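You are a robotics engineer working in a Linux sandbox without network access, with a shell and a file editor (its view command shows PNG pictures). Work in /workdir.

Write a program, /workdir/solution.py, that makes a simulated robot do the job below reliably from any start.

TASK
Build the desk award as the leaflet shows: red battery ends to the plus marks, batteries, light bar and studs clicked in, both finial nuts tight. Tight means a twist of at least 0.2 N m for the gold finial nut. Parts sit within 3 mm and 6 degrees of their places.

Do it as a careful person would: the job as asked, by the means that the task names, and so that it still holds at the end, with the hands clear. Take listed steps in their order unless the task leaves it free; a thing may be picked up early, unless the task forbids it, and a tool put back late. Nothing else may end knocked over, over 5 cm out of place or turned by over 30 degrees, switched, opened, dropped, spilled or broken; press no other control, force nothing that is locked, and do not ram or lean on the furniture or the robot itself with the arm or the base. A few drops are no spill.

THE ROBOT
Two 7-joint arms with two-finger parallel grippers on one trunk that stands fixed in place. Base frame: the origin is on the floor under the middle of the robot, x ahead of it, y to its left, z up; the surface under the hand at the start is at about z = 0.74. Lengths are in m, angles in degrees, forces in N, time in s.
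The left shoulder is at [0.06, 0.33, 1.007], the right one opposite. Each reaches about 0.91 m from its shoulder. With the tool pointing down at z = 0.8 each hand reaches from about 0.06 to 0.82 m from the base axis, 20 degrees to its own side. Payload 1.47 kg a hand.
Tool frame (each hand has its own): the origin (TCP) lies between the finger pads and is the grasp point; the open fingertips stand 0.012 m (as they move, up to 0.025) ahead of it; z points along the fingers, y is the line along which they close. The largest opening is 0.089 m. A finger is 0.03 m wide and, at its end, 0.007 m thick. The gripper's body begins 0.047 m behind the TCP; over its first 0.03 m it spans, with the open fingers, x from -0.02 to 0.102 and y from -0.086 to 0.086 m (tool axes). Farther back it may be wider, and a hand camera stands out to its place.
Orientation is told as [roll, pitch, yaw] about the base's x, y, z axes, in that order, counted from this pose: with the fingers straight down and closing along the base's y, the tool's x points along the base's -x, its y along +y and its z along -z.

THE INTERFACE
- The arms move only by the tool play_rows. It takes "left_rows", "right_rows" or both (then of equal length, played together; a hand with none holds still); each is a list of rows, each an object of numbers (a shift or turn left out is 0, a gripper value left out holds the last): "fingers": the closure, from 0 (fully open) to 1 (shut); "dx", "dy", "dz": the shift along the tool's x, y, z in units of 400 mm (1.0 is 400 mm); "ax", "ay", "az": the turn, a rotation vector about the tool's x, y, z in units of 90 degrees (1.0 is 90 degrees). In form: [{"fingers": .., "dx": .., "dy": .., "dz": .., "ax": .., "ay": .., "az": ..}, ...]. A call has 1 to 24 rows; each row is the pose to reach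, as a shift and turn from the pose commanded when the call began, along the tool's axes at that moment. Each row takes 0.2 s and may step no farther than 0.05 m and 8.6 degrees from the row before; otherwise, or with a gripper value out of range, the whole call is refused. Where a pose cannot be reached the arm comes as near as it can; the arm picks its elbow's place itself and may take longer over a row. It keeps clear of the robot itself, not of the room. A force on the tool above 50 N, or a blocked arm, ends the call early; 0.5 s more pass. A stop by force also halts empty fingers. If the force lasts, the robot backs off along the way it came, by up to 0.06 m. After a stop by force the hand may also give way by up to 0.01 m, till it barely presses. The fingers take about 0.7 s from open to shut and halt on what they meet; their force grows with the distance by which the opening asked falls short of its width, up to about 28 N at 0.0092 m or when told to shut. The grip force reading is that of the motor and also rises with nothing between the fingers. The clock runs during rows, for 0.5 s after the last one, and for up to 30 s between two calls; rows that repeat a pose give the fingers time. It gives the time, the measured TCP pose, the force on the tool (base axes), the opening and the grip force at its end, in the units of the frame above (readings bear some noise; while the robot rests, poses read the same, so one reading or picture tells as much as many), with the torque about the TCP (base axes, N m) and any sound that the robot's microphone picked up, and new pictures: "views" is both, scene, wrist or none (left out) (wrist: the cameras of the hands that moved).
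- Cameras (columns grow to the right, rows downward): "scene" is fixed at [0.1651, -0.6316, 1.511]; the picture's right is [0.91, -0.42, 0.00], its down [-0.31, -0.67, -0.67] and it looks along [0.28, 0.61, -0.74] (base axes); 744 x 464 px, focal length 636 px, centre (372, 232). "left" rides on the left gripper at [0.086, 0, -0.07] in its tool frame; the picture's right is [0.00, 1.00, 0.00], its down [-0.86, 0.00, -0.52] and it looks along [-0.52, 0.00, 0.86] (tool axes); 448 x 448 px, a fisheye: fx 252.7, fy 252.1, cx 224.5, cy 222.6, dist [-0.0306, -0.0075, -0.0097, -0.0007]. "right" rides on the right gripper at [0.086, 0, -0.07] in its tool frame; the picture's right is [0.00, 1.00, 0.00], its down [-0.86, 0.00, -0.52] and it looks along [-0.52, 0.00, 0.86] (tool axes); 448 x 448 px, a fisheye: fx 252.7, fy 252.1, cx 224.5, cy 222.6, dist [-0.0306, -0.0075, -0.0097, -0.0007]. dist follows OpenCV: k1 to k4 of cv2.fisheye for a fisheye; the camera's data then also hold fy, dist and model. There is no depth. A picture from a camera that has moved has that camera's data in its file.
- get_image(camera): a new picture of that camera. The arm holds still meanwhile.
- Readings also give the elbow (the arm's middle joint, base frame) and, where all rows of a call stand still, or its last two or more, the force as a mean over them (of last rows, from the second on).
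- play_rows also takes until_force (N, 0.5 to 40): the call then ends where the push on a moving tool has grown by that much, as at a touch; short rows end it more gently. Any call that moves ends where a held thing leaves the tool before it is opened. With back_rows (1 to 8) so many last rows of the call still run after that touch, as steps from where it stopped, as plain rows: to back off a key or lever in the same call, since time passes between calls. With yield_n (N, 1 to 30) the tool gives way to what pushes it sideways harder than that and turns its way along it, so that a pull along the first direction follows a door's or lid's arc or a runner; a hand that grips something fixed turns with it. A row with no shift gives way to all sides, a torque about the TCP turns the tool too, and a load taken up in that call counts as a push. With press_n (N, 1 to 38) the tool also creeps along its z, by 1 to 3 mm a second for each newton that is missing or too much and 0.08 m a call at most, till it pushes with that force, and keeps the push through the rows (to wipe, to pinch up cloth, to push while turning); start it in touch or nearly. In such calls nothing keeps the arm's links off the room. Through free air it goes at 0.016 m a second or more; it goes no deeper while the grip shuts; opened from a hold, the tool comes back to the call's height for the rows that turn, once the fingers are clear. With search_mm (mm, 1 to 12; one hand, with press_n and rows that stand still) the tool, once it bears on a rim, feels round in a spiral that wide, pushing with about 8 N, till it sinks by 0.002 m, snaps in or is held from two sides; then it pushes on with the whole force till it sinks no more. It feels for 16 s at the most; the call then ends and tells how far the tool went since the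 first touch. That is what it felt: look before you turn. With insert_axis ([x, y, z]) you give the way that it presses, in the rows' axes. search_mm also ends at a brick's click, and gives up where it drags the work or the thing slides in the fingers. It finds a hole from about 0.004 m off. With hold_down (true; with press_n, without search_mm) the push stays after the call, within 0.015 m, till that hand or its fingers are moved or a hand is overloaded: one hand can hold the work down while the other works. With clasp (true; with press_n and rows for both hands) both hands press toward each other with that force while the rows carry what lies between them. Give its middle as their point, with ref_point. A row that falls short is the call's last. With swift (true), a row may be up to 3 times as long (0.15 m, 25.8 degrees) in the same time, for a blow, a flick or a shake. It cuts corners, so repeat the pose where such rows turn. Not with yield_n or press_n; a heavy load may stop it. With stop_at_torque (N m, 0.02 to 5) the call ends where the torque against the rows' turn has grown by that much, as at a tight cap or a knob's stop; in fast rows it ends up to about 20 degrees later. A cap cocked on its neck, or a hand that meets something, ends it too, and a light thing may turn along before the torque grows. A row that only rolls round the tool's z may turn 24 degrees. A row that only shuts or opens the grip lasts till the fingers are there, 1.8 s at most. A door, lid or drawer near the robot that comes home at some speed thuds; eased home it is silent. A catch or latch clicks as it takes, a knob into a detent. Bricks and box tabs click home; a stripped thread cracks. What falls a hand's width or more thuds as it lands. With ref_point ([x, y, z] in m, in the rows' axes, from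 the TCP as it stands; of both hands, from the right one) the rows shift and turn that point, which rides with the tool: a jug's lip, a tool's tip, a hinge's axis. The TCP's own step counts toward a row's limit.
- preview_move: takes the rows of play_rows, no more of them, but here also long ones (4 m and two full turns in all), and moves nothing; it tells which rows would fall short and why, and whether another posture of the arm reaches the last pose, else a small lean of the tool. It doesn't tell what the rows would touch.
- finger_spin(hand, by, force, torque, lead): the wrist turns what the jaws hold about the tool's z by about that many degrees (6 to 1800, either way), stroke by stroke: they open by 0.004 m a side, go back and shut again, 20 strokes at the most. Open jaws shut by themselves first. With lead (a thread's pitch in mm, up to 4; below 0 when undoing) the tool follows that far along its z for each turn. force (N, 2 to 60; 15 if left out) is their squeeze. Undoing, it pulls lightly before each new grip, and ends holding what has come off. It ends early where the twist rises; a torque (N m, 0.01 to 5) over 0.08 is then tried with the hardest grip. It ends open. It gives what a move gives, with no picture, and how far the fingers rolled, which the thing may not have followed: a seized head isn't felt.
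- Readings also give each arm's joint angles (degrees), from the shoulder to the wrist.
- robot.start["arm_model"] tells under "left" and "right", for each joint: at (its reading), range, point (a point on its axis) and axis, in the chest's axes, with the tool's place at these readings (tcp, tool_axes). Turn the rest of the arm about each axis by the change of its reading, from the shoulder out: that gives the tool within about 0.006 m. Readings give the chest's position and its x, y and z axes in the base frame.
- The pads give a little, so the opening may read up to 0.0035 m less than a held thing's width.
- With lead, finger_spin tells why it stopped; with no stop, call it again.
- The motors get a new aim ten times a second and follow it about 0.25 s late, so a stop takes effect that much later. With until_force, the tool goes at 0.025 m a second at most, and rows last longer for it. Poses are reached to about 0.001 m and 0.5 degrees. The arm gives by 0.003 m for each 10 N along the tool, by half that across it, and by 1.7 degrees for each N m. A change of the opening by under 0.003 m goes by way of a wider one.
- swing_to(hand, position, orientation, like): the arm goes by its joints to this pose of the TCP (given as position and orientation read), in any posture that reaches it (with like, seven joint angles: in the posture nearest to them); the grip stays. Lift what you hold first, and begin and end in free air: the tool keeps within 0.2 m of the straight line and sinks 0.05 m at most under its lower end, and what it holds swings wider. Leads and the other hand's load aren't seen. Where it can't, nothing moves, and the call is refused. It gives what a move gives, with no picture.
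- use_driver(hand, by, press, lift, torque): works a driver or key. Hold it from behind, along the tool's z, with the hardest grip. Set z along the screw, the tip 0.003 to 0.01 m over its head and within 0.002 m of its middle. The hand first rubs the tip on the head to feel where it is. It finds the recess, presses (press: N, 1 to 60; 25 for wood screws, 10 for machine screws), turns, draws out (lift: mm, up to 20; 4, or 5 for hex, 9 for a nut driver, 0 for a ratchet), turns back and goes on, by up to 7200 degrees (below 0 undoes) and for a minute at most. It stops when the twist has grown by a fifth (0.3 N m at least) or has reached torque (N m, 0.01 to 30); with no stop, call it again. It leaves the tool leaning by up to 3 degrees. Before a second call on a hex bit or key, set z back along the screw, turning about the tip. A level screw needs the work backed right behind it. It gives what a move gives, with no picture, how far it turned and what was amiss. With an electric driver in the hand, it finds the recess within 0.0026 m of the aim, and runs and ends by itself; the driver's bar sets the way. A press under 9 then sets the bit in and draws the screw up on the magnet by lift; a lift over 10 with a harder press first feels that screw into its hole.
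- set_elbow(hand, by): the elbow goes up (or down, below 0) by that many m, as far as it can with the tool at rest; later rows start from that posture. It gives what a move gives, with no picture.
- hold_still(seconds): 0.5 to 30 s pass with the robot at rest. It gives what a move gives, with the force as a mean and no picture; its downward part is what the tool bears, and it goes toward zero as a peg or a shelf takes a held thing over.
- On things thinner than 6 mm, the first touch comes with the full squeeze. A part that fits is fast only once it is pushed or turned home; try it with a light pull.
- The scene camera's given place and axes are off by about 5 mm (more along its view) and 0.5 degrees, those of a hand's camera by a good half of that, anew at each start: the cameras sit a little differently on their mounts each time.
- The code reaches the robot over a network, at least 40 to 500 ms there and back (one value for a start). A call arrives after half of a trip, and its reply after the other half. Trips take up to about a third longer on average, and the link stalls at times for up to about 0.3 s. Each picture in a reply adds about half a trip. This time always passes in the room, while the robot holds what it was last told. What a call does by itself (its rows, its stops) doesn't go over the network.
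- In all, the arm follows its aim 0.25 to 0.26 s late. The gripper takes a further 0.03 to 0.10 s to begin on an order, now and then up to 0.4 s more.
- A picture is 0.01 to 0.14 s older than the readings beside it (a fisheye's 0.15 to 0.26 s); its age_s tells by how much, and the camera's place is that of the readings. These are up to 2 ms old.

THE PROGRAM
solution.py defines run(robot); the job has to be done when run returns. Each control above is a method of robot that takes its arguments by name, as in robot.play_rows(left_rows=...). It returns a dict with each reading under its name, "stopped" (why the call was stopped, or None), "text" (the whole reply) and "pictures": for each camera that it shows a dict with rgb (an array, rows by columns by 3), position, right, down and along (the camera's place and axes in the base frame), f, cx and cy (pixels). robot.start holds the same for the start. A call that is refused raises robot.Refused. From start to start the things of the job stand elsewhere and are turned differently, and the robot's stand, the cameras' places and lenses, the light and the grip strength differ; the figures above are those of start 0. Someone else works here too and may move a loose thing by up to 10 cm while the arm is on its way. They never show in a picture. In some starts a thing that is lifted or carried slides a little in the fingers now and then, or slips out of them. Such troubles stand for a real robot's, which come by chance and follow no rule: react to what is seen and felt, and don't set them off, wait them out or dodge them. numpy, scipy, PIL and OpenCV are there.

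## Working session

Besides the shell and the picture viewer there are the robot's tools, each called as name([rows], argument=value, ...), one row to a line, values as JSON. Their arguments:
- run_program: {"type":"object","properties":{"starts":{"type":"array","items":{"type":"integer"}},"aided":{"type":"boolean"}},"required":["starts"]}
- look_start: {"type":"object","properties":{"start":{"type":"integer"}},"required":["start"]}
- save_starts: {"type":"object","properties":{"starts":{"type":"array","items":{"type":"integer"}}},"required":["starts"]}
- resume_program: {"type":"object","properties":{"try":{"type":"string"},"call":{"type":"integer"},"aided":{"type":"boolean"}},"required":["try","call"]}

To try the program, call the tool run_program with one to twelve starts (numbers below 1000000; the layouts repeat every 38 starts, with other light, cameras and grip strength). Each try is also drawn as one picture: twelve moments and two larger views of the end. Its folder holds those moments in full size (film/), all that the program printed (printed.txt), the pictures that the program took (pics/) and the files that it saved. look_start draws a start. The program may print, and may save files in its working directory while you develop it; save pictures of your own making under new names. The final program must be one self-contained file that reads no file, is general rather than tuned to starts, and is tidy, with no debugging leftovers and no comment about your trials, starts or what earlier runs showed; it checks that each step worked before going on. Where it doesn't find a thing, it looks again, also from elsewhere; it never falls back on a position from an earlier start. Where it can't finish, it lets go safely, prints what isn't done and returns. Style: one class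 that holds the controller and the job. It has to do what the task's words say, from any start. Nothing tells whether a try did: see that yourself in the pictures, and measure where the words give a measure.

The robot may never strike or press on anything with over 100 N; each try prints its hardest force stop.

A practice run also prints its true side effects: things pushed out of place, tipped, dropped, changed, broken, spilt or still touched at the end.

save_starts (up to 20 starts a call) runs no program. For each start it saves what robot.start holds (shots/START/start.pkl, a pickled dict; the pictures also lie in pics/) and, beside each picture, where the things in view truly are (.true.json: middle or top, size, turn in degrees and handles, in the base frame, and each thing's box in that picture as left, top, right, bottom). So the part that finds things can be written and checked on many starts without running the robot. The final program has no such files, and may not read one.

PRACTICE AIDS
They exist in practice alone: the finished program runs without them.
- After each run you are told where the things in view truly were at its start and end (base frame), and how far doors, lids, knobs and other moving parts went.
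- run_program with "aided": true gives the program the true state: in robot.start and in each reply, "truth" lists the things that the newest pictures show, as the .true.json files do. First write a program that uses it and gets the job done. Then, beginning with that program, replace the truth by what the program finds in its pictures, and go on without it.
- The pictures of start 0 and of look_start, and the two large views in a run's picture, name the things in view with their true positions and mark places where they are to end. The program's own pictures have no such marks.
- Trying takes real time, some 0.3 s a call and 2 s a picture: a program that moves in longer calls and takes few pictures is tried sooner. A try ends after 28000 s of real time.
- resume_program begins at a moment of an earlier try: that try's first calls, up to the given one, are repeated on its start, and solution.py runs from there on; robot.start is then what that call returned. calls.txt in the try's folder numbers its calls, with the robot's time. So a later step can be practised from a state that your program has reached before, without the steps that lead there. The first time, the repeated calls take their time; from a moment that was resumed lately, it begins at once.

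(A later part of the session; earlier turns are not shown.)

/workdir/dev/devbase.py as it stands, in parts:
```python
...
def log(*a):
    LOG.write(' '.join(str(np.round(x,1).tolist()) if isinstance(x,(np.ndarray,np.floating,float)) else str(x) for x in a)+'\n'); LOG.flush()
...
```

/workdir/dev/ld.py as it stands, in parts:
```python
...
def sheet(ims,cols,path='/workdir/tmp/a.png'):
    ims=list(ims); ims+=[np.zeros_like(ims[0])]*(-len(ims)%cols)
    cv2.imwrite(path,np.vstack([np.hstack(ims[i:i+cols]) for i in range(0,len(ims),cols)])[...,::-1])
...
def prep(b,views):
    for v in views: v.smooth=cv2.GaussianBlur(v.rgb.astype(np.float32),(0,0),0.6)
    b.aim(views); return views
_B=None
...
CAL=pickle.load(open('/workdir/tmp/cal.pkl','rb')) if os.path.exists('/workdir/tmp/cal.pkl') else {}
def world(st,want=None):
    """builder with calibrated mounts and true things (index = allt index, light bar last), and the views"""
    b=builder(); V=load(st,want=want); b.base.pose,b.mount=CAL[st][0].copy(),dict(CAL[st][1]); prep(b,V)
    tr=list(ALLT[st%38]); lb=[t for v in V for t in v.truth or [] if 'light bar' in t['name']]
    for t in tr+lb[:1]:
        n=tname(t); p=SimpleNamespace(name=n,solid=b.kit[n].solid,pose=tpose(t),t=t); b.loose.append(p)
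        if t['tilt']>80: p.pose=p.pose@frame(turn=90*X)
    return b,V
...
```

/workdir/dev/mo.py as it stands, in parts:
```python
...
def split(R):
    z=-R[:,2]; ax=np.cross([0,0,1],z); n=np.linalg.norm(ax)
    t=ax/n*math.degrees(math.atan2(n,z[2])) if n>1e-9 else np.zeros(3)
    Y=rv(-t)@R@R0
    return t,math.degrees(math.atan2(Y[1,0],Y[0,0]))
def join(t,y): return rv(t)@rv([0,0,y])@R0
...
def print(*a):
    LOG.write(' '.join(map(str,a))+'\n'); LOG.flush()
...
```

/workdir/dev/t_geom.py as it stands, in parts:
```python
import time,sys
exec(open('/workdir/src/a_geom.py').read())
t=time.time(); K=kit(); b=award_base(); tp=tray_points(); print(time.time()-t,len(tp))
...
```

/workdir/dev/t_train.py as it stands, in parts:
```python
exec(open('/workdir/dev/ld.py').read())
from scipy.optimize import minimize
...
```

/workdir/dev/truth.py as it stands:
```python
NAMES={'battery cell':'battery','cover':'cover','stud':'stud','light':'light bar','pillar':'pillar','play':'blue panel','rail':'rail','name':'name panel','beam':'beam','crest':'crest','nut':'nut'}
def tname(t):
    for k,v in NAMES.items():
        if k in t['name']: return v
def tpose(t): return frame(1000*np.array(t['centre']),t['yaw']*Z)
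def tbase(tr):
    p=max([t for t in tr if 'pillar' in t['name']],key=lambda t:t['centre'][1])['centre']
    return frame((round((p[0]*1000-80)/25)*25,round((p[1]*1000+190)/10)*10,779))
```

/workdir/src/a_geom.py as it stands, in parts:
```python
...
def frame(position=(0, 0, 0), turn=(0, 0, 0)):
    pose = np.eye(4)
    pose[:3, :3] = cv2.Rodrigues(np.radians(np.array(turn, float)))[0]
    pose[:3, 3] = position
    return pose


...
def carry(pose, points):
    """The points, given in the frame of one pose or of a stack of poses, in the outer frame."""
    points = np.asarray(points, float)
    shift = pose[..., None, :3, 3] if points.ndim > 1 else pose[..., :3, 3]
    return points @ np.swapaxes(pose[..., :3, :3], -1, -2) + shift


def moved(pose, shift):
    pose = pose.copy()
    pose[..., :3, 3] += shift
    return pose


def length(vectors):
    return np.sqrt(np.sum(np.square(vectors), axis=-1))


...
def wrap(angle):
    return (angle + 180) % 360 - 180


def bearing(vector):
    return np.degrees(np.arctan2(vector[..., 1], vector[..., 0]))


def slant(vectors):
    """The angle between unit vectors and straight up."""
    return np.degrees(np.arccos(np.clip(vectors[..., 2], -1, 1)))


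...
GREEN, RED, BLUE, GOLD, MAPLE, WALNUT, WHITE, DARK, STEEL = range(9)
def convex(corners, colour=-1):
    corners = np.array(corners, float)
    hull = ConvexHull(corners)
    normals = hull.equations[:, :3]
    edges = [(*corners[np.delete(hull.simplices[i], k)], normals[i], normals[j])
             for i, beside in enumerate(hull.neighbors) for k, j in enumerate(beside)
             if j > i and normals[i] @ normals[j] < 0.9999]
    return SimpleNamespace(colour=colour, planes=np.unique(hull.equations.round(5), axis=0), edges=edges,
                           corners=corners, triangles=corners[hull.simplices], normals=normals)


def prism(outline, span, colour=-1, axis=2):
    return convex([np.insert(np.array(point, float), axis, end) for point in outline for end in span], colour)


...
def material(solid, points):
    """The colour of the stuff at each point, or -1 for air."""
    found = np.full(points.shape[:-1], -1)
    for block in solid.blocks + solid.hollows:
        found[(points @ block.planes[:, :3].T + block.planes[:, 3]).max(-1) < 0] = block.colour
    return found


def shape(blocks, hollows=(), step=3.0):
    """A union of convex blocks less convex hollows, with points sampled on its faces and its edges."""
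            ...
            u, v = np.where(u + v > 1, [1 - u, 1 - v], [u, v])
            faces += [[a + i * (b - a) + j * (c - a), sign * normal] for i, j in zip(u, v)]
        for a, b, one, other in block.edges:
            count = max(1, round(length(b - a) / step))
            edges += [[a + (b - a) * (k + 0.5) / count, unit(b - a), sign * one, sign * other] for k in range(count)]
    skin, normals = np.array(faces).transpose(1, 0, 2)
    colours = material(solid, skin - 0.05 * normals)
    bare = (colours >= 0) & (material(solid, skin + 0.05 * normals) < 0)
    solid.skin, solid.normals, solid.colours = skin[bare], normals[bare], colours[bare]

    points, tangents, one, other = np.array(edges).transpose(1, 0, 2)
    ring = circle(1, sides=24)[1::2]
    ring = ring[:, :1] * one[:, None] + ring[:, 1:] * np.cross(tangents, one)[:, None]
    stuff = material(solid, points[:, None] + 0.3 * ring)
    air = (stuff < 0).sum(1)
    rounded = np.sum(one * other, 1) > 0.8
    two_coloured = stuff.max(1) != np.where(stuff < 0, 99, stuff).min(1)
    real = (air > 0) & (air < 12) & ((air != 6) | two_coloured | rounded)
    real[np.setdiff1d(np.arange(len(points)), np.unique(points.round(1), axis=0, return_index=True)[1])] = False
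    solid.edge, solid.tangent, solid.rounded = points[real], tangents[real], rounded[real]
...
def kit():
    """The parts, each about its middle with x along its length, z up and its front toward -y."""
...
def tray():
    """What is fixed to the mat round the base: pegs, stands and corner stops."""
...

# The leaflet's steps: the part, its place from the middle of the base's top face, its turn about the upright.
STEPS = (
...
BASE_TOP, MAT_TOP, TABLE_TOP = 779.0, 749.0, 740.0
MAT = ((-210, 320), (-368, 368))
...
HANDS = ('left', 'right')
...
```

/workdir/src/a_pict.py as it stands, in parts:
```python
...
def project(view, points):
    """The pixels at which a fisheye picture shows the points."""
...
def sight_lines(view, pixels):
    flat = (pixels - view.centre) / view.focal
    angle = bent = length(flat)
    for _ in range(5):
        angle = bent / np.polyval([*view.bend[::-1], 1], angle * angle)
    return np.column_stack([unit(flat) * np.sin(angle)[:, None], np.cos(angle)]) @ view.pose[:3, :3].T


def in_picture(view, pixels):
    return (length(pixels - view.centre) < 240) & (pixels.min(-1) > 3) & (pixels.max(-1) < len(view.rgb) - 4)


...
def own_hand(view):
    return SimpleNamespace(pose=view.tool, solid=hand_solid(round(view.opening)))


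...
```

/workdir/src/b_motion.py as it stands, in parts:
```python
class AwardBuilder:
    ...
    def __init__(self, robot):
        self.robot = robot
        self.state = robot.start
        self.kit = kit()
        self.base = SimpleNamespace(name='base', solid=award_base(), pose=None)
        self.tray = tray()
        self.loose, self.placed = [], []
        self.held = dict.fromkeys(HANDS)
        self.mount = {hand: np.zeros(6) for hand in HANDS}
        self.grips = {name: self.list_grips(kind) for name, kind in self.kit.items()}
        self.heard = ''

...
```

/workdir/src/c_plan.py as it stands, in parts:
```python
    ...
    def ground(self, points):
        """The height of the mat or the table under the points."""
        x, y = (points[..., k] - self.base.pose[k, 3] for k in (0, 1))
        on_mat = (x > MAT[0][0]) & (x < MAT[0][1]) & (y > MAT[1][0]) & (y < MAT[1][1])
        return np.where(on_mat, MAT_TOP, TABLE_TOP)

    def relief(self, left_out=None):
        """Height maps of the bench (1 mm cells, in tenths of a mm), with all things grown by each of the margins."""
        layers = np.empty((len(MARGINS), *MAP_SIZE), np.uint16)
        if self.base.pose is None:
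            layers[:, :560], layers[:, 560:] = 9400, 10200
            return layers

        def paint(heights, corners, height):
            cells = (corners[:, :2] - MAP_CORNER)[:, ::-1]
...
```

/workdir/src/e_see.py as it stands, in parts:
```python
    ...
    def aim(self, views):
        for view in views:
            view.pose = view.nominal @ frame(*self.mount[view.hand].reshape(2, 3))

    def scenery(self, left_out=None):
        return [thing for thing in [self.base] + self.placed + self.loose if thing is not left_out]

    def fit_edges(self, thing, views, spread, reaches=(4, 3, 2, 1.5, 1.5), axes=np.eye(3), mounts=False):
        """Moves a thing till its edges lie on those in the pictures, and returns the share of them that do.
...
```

```bash
cd /workdir && python - <<'E'
s=open('/workdir/src/a_geom.py').read()
def rep(a,b):
    global s
    assert s.count(a)==1,(a,s.count(a)); s=s.replace(a,b)
rep("""    return SimpleNamespace(colour=colour, planes=np.unique(hull.equations.round(5), axis=0), edges=edges,
                           corners=corners, triangles=corners[hull.simplices], normals=normals)""",
"""    rim = np.vstack([corners] + [np.linspace(a, b, int(length(b - a) / 20) + 2)[1:-1] for a, b, *_ in edges])
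    return SimpleNamespace(colour=colour, planes=np.unique(hull.equations.round(5), axis=0), edges=edges,
                           corners=corners, rim=rim, triangles=corners[hull.simplices], normals=normals)""")
rep("""    solid.skin, solid.normals, solid.colours = skin[bare], normals[bare], colours[bare]
""","""    solid.skin, solid.normals, solid.colours = skin[bare], normals[bare], colours[bare]
    solid.outer = np.flatnonzero(material(SimpleNamespace(blocks=solid.blocks, hollows=[]), solid.skin + 0.05 * solid.normals) < 0)
    solid.area = len(solid.outer) * step ** 2 / 2
""")
rep("""# The leaflet's steps""","""def leaflet():
    \"\"\"The leaflet on its stand, behind the base.\"\"\"
    return shape([prism([(124, -30), (276, 232), (322, -30)], (-345, 79), WHITE, 1)], step=60)


# The leaflet's steps""")
open('/workdir/src/a_geom.py','w').write(s)
s=open('/workdir/src/b_motion.py').read()
rep("""        self.tray = tray()
""","""        self.tray, self.leaflet = tray(), leaflet()
""")
rep("""        self.grips = {""","""        self.cast = dict.fromkeys(HANDS)
        self.random = np.random.default_rng(0)
        self.grips = {""")
open('/workdir/src/b_motion.py','w').write(s)
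s=open('/workdir/src/a_pict.py').read()
s+='''

# A pixel has a colour where all of its forms in (log red/green, log blue/green, brightness, 1) are positive.
HUES = {GREEN: [(-17.6, -5.9, -0.9, -3.2), (-2.1, -7.3, 0.5, 1.3)],
        RED: [(13.6, 8.4, 0.2, -2.3)],
        BLUE: [(4.1, 22.1, -0.3, -3.8)],
        GOLD: [(7.0, -8.1, 0.9, 0.3), (-17.8, -12.0, -1.1, -1.4)],
        MAPLE: [(-9.7, -26.5, 0.3, -1.9), (9.0, 12.9, -0.2, 3.4), (6.6, -3.0, 1.1, 0.7)],
        WALNUT: [(33.8, 27.1, -1.1, -1.5), (-12.4, -7.3, -0.5, 3.1), (12.4, -6.3, 1.6, 1.9)],
        WHITE: [(11.0, -8.5, 7.9, -0.5), (-15.9, 6.5, 4.3, -3.0)]}


def tints(smooth):
    red, green, blue = np.log(smooth + 12).transpose(2, 0, 1)
    return np.stack([red - green, blue - green, (red + green + blue) / 3 - 5], -1)


def mat_tint(views):
    """The commonest tan in the pictures of one camera, which tells that camera's colour cast."""
    pixels = np.vstack([tints(view.smooth[20:260:4, 40:410:4]).reshape(-1, 3) for view in views])
    pixels, tint = pixels[np.abs(pixels[:, 2] - 0.05) < 0.3, :2], np.array([0.11, -0.15])
    for radius in (0.1, 0.08, 0.06, 0.05, 0.05):
        tint = np.median(pixels[length(pixels - tint) < radius], axis=0)
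    return tint


def covered(view, thing):
    """The pixels on which a thing lies, and those just round them."""
    mask, blocks = np.zeros(view.rgb.shape[:2], np.uint8), thing.solid.blocks
    pixels = project(view, carry(thing.pose, np.vstack([block.rim for block in blocks]))).round().astype(np.int32)
    for rim in np.split(pixels, np.cumsum([len(block.rim) for block in blocks])[:-1]):
        if in_picture(view, rim).any():
            cv2.fillConvexPoly(mask, cv2.convexHull(rim), 1)
    return cv2.dilate(mask, np.ones((5, 5), np.uint8))


def colour_odds(view, cast):
    """For each colour and pixel, from -100 (it is something else) to 100; 0 in glare and where nothing is seen."""
    tint = tints(view.smooth) - np.float32([*cast, 0])
    odds = np.zeros((STEEL + 1, *tint.shape[:2]), np.int8)
    seen = in_picture(view, np.indices(tint.shape[:2]).T) & (covered(view, own_hand(view)) == 0)
    lowest = np.clip(10 * (tint[..., 2] - 0.55), -1, 0)
    for colour, forms in HUES.items():
        values = functools.reduce(np.minimum, [tint @ np.float32(form[:3]) + form[3] for form in forms])
        odds[colour] = 100 * seen * np.clip(values, lowest, 1)
    return odds


def backing(solid, poses, views, odds, count):
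    """For each picture and pose: how many pixels speak for the solid there, net, and how many it would fill."""
    some = solid.outer[np.linspace(0, len(solid.outer) - 1, min(count, len(solid.outer))).astype(int)]
    poses, colours = poses.astype(np.float32), solid.colours[some]
    points = carry(poses, solid.skin[some]).astype(np.float32)
    normals = solid.normals[some].astype(np.float32) @ poses[:, :3, :3].transpose(0, 2, 1)
    telling = (colours != WHITE) | (normals[..., 2] > 0.5)
    backed, filled = np.zeros((2, len(views), len(poses)))
    for k, (view, layers) in enumerate(zip(views, odds)):
        near = np.flatnonzero(length(project(view, poses[:, :3, 3]) - view.centre) < 262)
        toward = view.pose[:3, 3].astype(np.float32) - points[near]
        size = np.einsum('pni,pni->pn', normals[near], toward).clip(0) / np.einsum('pni,pni->pn', toward, toward) ** 1.5
        size *= telling[near] * (solid.area * view.focal[0] ** 2 / len(some))
        x, y = (project(view, points[near]) + 0.5).astype(int).clip(0, layers.shape[1] - 1).transpose(2, 0, 1)
        backed[k, near], filled[k, near] = np.sum(layers[colours, y, x] * size, 1) / 100, size.sum(1)
    return backed, filled
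'''
open('/workdir/src/a_pict.py','w').write(s)
s=open('/workdir/src/e_see.py').read()
rep("""        return [thing for thing in [self.base] + self.placed + self.loose if thing is not left_out]
""","""        fixed = [SimpleNamespace(name='fixture', solid=solid, pose=self.base.pose) for solid in (self.tray, self.leaflet)]
        return [thing for thing in [self.base] + fixed + self.placed + self.loose if thing is not left_out]

    def clues(self, view, things):
        \"\"\"A picture's colour odds, less what the known things account for or may hide.\"\"\"
        if view.odds is None:
            view.odds = colour_odds(view, self.cast[view.hand])
        odds = view.odds.copy()
        for thing in things:
            key = id(thing.solid), thing.pose.tobytes()
            if key not in view.masks:
                view.masks[key] = np.flatnonzero(covered(view, thing)).astype(np.int32)
            under = odds.reshape(len(odds), -1)[:, view.masks[key]].clip(0)
            under[list(HUES) if thing.solid is self.leaflet else [MAPLE, *set(thing.solid.colours)]] = 0
            odds.reshape(len(odds), -1)[:, view.masks[key]] = under
        return odds
""")
open('/workdir/src/e_see.py','w').write(s)
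E
cat > src/f_find.py <<'E'

    # ------------------------------------------------------------ finding things

    def climb(self, poses, merit, jolt, spreads):
        """Betters the best of the poses by ever smaller random jolts and returns the winner with its merit."""
        merits = merit(poses, 50)
        order = np.argsort(-merits)[:300]
        cells = np.column_stack([poses[order, :2, 3] / 30, np.abs(poses[order, 2, :3]) * 0.8, poses[order, :2, 0] * 1.4]).round()
        poses = poses[order[np.sort(np.unique(cells, axis=0, return_index=True)[1])]]
        for number, spread in enumerate(spreads):
            lines = poses[:max(1, round(14 * 0.68 ** number))]
            brood = np.repeat(lines[:, None], 40 if number < 3 else 60, 1)
            brood[:, 1:] = jolt(brood[:, 1:].reshape(-1, 4, 4), spread).reshape(len(lines), -1, 4, 4)
            merits = merit(brood.reshape(-1, 4, 4), 60 + 25 * number).reshape(len(lines), -1)
            poses = brood[range(len(lines)), merits.argmax(1)][np.argsort(-merits.max(1))]
        return poses[0], merits.max()

    def jolted(self, poses, solid, spread, freedom):
        """The poses, shifted and turned at random along some of the free axes, their points moving by about the spread."""
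        noise = self.random.normal(0, spread, (len(poses), 6)) * (self.random.random((len(poses), 6)) < freedom)
        axes = poses[:, :3, :3]
        levers = np.sqrt(np.sum(np.diff(solid.bounds, axis=0) ** 2 * (1 - axes ** 2), -1) / 8)
        jolted = moved(poses, noise[:, :3])
        jolted[:, :3, :3] = Rotation.from_rotvec(noise[:, 3:] / levers).as_matrix() @ axes
        return jolted

    def resting_height(self, solid, poses):
        """The height of the middle at which the solid, posed so, touches mat, table or base."""
        points = carry(poses, np.vstack([solid.corners, solid.edge[::len(solid.edge) // 50]]))
        return poses[..., 2, 3] + (self.ground(points) - points[..., 2]).max(-1)

    def search(self, name, views, things, hints=()):
        """The likeliest pose of a part in the pictures, from where its colours are not accounted for, or None."""
        solid, count = self.kit[name].solid, 2500
        clues = [self.clues(view, things) for view in views]
        colour = np.bincount(solid.colours).argmax()
        eyes, lines = [], []
        for view, odds in zip(views, clues):
            pixels = np.argwhere(cv2.erode(np.uint8(odds[colour] > 50), np.ones((3, 3), np.uint8)))[:, ::-1]
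            lines.append(sight_lines(view, pixels[::1 + len(pixels) // 3000]))
            eyes.append(np.tile(view.pose[:3, 3], (len(lines[-1]), 1)))
        eyes, lines = np.vstack(eyes), np.vstack(lines)
        useful = (lines[:, 2] < -0.3) & self.on_bench(eyes + lines * (MAT_TOP + 15 - eyes[:, 2:]) / lines[:, 2:].clip(None, -0.3))
        if useful.sum() < 20:
            return None
        drawn = self.random.choice(np.flatnonzero(useful), count)
        sides = Rotation.from_rotvec(np.outer([0] * 5 + [90, -90, 180], X).tolist() + [90 * Y, -90 * Y], degrees=True)
        turns = Rotation.from_rotvec(np.outer(self.random.uniform(0, 2 * np.pi, count), Z)) * sides[self.random.integers(0, 10, count)]
        poses = np.tile(np.eye(4), (count, 1, 1))
        poses[:, :3, :3] = turns.as_matrix()
        spots = turns.apply(solid.skin[self.random.choice(np.flatnonzero(solid.colours == colour), count)])
        heights = MAT_TOP - 2 - carry(poses, solid.corners)[..., 2].min(1) + spots[:, 2]
        poses[:, :3, 3] = eyes[drawn] + lines[drawn] * ((heights - eyes[drawn, 2]) / lines[drawn, 2])[:, None] - spots
        poses[:, 2, 3] = self.resting_height(solid, poses)

        def merit(poses, points):
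            lying = np.abs(poses[:, 2, :3]).argmax(1)
            lift = poses[:, 2, 3] - self.ground(poses[:, :3, 3]) - np.diff(solid.bounds, axis=0)[0, lying] / 2
            likely = np.exp(-0.008 * lift.clip(0)) * np.where(poses[:, 2, 2] > 0.7, 1, 0.94) * self.on_bench(poses[:, :3, 3])
            return backing(solid, poses, views, clues, points)[0].sum(0).clip(0) * likely

        def jolt(poses, spread):
            lift = (poses[:, 2, 3] - self.resting_height(solid, poses)) * self.random.integers(0, 2, len(poses))
            poses = self.jolted(poses, solid, spread, (0.7, 0.7, 0, 0.3, 0.3, 0.6))
            lift += self.random.normal(0, spread, len(poses)) * (self.random.random(len(poses)) < 0.15)
            poses[:, 2, 3] = self.resting_height(solid, poses) + lift.clip(0)
            return poses

        pose = self.climb(np.array([*poses, *hints]), merit, jolt, (7, 5, 4, 3, 2.5, 2, 1.5, 1.2, 1, 0.7))[0]
        backed, filled = backing(solid, pose[None], views, clues, 300)
        shares = np.sort(backed[:, 0] / (filled[:, 0] + 10))
        self.last_share = shares[-2:].mean()
        return pose if shares[-2:].mean() > 0.25 else None

    def on_bench(self, points):
        x, y = (points[..., k] - self.base.pose[k, 3] for k in (0, 1))
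        return (x > -265) & (x < 300) & (y > -580) & (y < 460)

    def find_base(self, views):
        solid, odds = self.base.solid, [self.clues(view, []) for view in views]
        poses = np.array([frame((x, y, BASE_TOP)) for x in range(330, 700, 12) for y in range(-220, 260, 12)])
        self.base.pose = self.climb(
            poses, lambda poses, points: backing(solid, poses, views, odds, 2 * points)[0].sum(0),
            lambda poses, spread: self.jolted(poses, solid, spread, (1, 1, 0, 0, 0, 0.3)), (6, 4, 3, 2, 1.5, 1))[0]
        return self.fit_edges(self.base, views, (10, 10, 0.1, 0.01, 0.01, 2), (6, 5, 4, 3, 2, 1.5), mounts=True)
E
python - <<'E'
s=open('/workdir/src/c_plan.py').read()
a=s.index('        """The height of the mat or the table'); b=s.index('    def relief')
s=s[:a]+'''        """The height of the table, the mat or the base under the points."""
        x, y = (points[..., k] - self.base.pose[k, 3] for k in (0, 1))
        on_mat = (x > MAT[0][0]) & (x < MAT[0][1]) & (y > MAT[1][0]) & (y < MAT[1][1])
        return np.where((np.abs(x) < 56) & (np.abs(y) < 111), BASE_TOP, np.where(on_mat, MAT_TOP, TABLE_TOP))

'''+s[b:]
open('/workdir/src/c_plan.py','w').write(s)
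s=open('/workdir/dev/ld.py').read()
s=s.replace("(0,0),0.6)\n","(0,0),0.6); v.odds=None; v.masks={}\n    for h in HANDS:\n        U=[v for v in views if v.hand==h and v.tag=='survey'][:4]\n        if U: b.cast[h]=mat_tint(U)\n")
open('/workdir/dev/ld.py','w').write(s)
E
cat > dev/t_find.py <<'E'
exec(open('/workdir/dev/ld.py').read())
ORDER=['cover','pillar','pillar','blue panel','beam','crest','name panel','rail','light bar']+['battery']*3+['stud']*3+['nut']*2
res={}
for st in eval(sys.argv[1]):
    b,V=world(st,lambda d:d['tag'] in('survey','base')); T=b.loose; b.loose=[]; b.mount={h:np.zeros(6) for h in HANDS}; b.aim(V); t0=time.time()
    q=b.find_base(V[:8]); e=(b.base.pose-CAL[st][0])[:3,3]; b.fit_edges(b.base,V,(10,10,.1,.01,.01,1),(4,3,2,2,1.5,1.5),mounts=True)
    out=['%d base %.1fs q%.2f e%.1f'%(st,time.time()-t0,q,length(e))]; sh=[]
    for n in ORDER:
        p=b.search(n,V,b.scenery()); sh.append(b.last_share)
        if p is None: out.append('%s MISSING %.2f'%(n,b.last_share)); continue
        b.loose.append(SimpleNamespace(name=n,solid=b.kit[n].solid,pose=p))
        c=[t for t in T if t.name==n]
        if not c: continue
        t=min(c,key=lambda t:length(t.pose[:3,3]-p[:3,3])); d=(p-t.pose)[:3,3]; ty=t.t['tilt']; ti=slant(p[:3,2])
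        dy=(bearing(p[:3,0])-t.t['yaw']+90)%180-90 if n not in('stud','nut','pillar') else 0
        if n=='battery': dy=wrap(bearing(p[:3,0])-t.t['yaw']); ty=ti=0
        if length(d)>3 or abs(dy)>4 or abs(min(ti,180-ti)-min(ty,180-ty))>10: out.append('%s d%s y%.0f t%.0f/%.0f'%(n,d.round().astype(int).tolist(),dy,ti,ty))
    print(' | '.join(out),'| minshare %.2f %s %.0fs'%(min(sh),ORDER[np.argmin(sh)],time.time()-t0),flush=True)
E
(timeout 500 python dev/t_find.py "range(38,44)" > tmp/o1.txt 2>&1 &) ; timeout 500 python dev/t_find.py "range(44,50)"; sleep 3; cat tmp/o1.txt
```

```text
44 base 1.6s q0.84 e2.2 | blue panel d[3, -1, 1] y-1 t2/0 | crest d[-137, 210, 2] y-14 t21/0 | battery d[-1, 0, 3] y-2 t0/0 | stud d[0, 1, 3] y0 t166/0 | stud d[-1, 1, 3] y0 t169/0 | nut d[22, 94, 14] y0 t44/0 | minshare 0.38 pillar 11s
45 base 1.6s q0.83 e1.9 | name panel d[2, 3, 1] y1 t3/0 | stud d[0, 1, 3] y0 t11/0 | stud d[1, 0, 2] y0 t164/30 | minshare 0.36 pillar 12s
46 base 1.7s q0.85 e0.6 | crest d[-150, 133, -26] y72 t91/0 | battery d[-3, 0, 1] y1 t0/0 | stud d[-1, 0, 2] y0 t10/0 | stud d[-1, 1, 3] y0 t166/0 | nut d[-17, 93, 14] y0 t35/0 | minshare 0.42 crest 11s
47 base 1.4s q0.85 e1.5 | pillar d[-1, -5, 1] y0 t3/0 | minshare 0.28 pillar 11s
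48 base 1.6s q0.87 e0.9 | battery d[0, -1, 4] y3 t0/0 | minshare 0.65 stud 12s
49 base 1.5s q0.81 e2.0 | pillar d[-7, -12, 1] y0 t18/0 | crest d[-40, 528, -7] y20 t84/0 | name panel MISSING 0.20 | rail d[-4, 3, 1] y0 t0/0 | minshare 0.20 name panel 11s
38 base 1.3s q0.86 e0.9 | pillar d[-1, -4, 0] y0 t1/0 | blue panel d[2, -1, 3] y-1 t2/0 | beam d[-1, -3, 1] y0 t4/0 | name panel d[-203, 15, 0] y-3 t45/0 | battery d[0, 1, 4] y1 t0/0 | stud d[0, 0, 3] y0 t10/0 | stud d[-1, -1, 3] y0 t11/0 | nut d[1, 390, 0] y0 t0/0 | minshare 0.50 blue panel 11s
39 base 1.9s q0.86 e1.4 | cover d[0, -2, 4] y-0 t1/2 | pillar d[3, -5, 1] y0 t5/0 | crest d[-8, 180, -22] y-69 t83/0 | nut d[53, 53, 9] y0 t22/25 | minshare 0.31 pillar 14s
40 base 1.6s q0.87 e2.2 | pillar d[-4, -7, 2] y0 t9/0 | rail d[-3, -1, 1] y0 t0/0 | minshare 0.40 pillar 11s
41 base 1.5s q0.81 e4.7 | crest d[0, 185, 1] y45 t3/0 | battery d[0, 1, 3] y7 t0/0 | stud d[-1, 1, 4] y0 t160/0 | nut d[151, -74, 3] y0 t18/0 | minshare 0.43 crest 11s
42 base 1.2s q0.85 e0.6 | pillar d[-4, 0, 1] y0 t6/0 | blue panel d[1, 3, 1] y-0 t179/0 | crest d[-2, 168, 2] y-31 t10/0 | nut d[-43, -30, 5] y0 t31/0 | minshare 0.28 pillar 11s
43 base 1.6s q0.78 e3.1 | pillar d[-6, -6, 2] y0 t9/0 | minshare 0.36 pillar 12s
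```

```bash
cd /workdir && cat >> dev/ld.py <<'E'
PAL=np.array([(0,255,0),(255,0,0),(0,80,255),(255,220,0),(255,0,255),(150,70,20),(0,255,255),(0,0,0),(0,0,0)],float)
def oddsim(o):
    return (np.einsum('cyx,ck->yxk',o.clip(0)/100.,PAL)+50*(o[:7]==0).all(0)[...,None]).clip(0,255).astype(np.uint8)
E
cat > /tmp/v.py <<'E'
exec(open('/workdir/dev/ld.py').read())
ims=[]
for st,ns in ((49,(6,7,1)),(42,(6,7,8))):
    b,V=world(st,lambda d:d['tag'] in('survey','base'))
    print(b.cast)
    ims+=[V[n].rgb[:330] for n in ns[:2]]+[oddsim(b.clues(V[n],[]))[:330] for n in ns[:2]]
sheet(ims,4)
E
timeout 100 python /tmp/v.py
```

```text
{'left': array([ 0.13120508, -0.15045166], dtype=float32), 'right': array([ 0.11007929, -0.16224623], dtype=float32)}
{'left': array([ 0.1092844 , -0.17318344], dtype=float32), 'right': array([ 0.09915113, -0.13226557], dtype=float32)}
```

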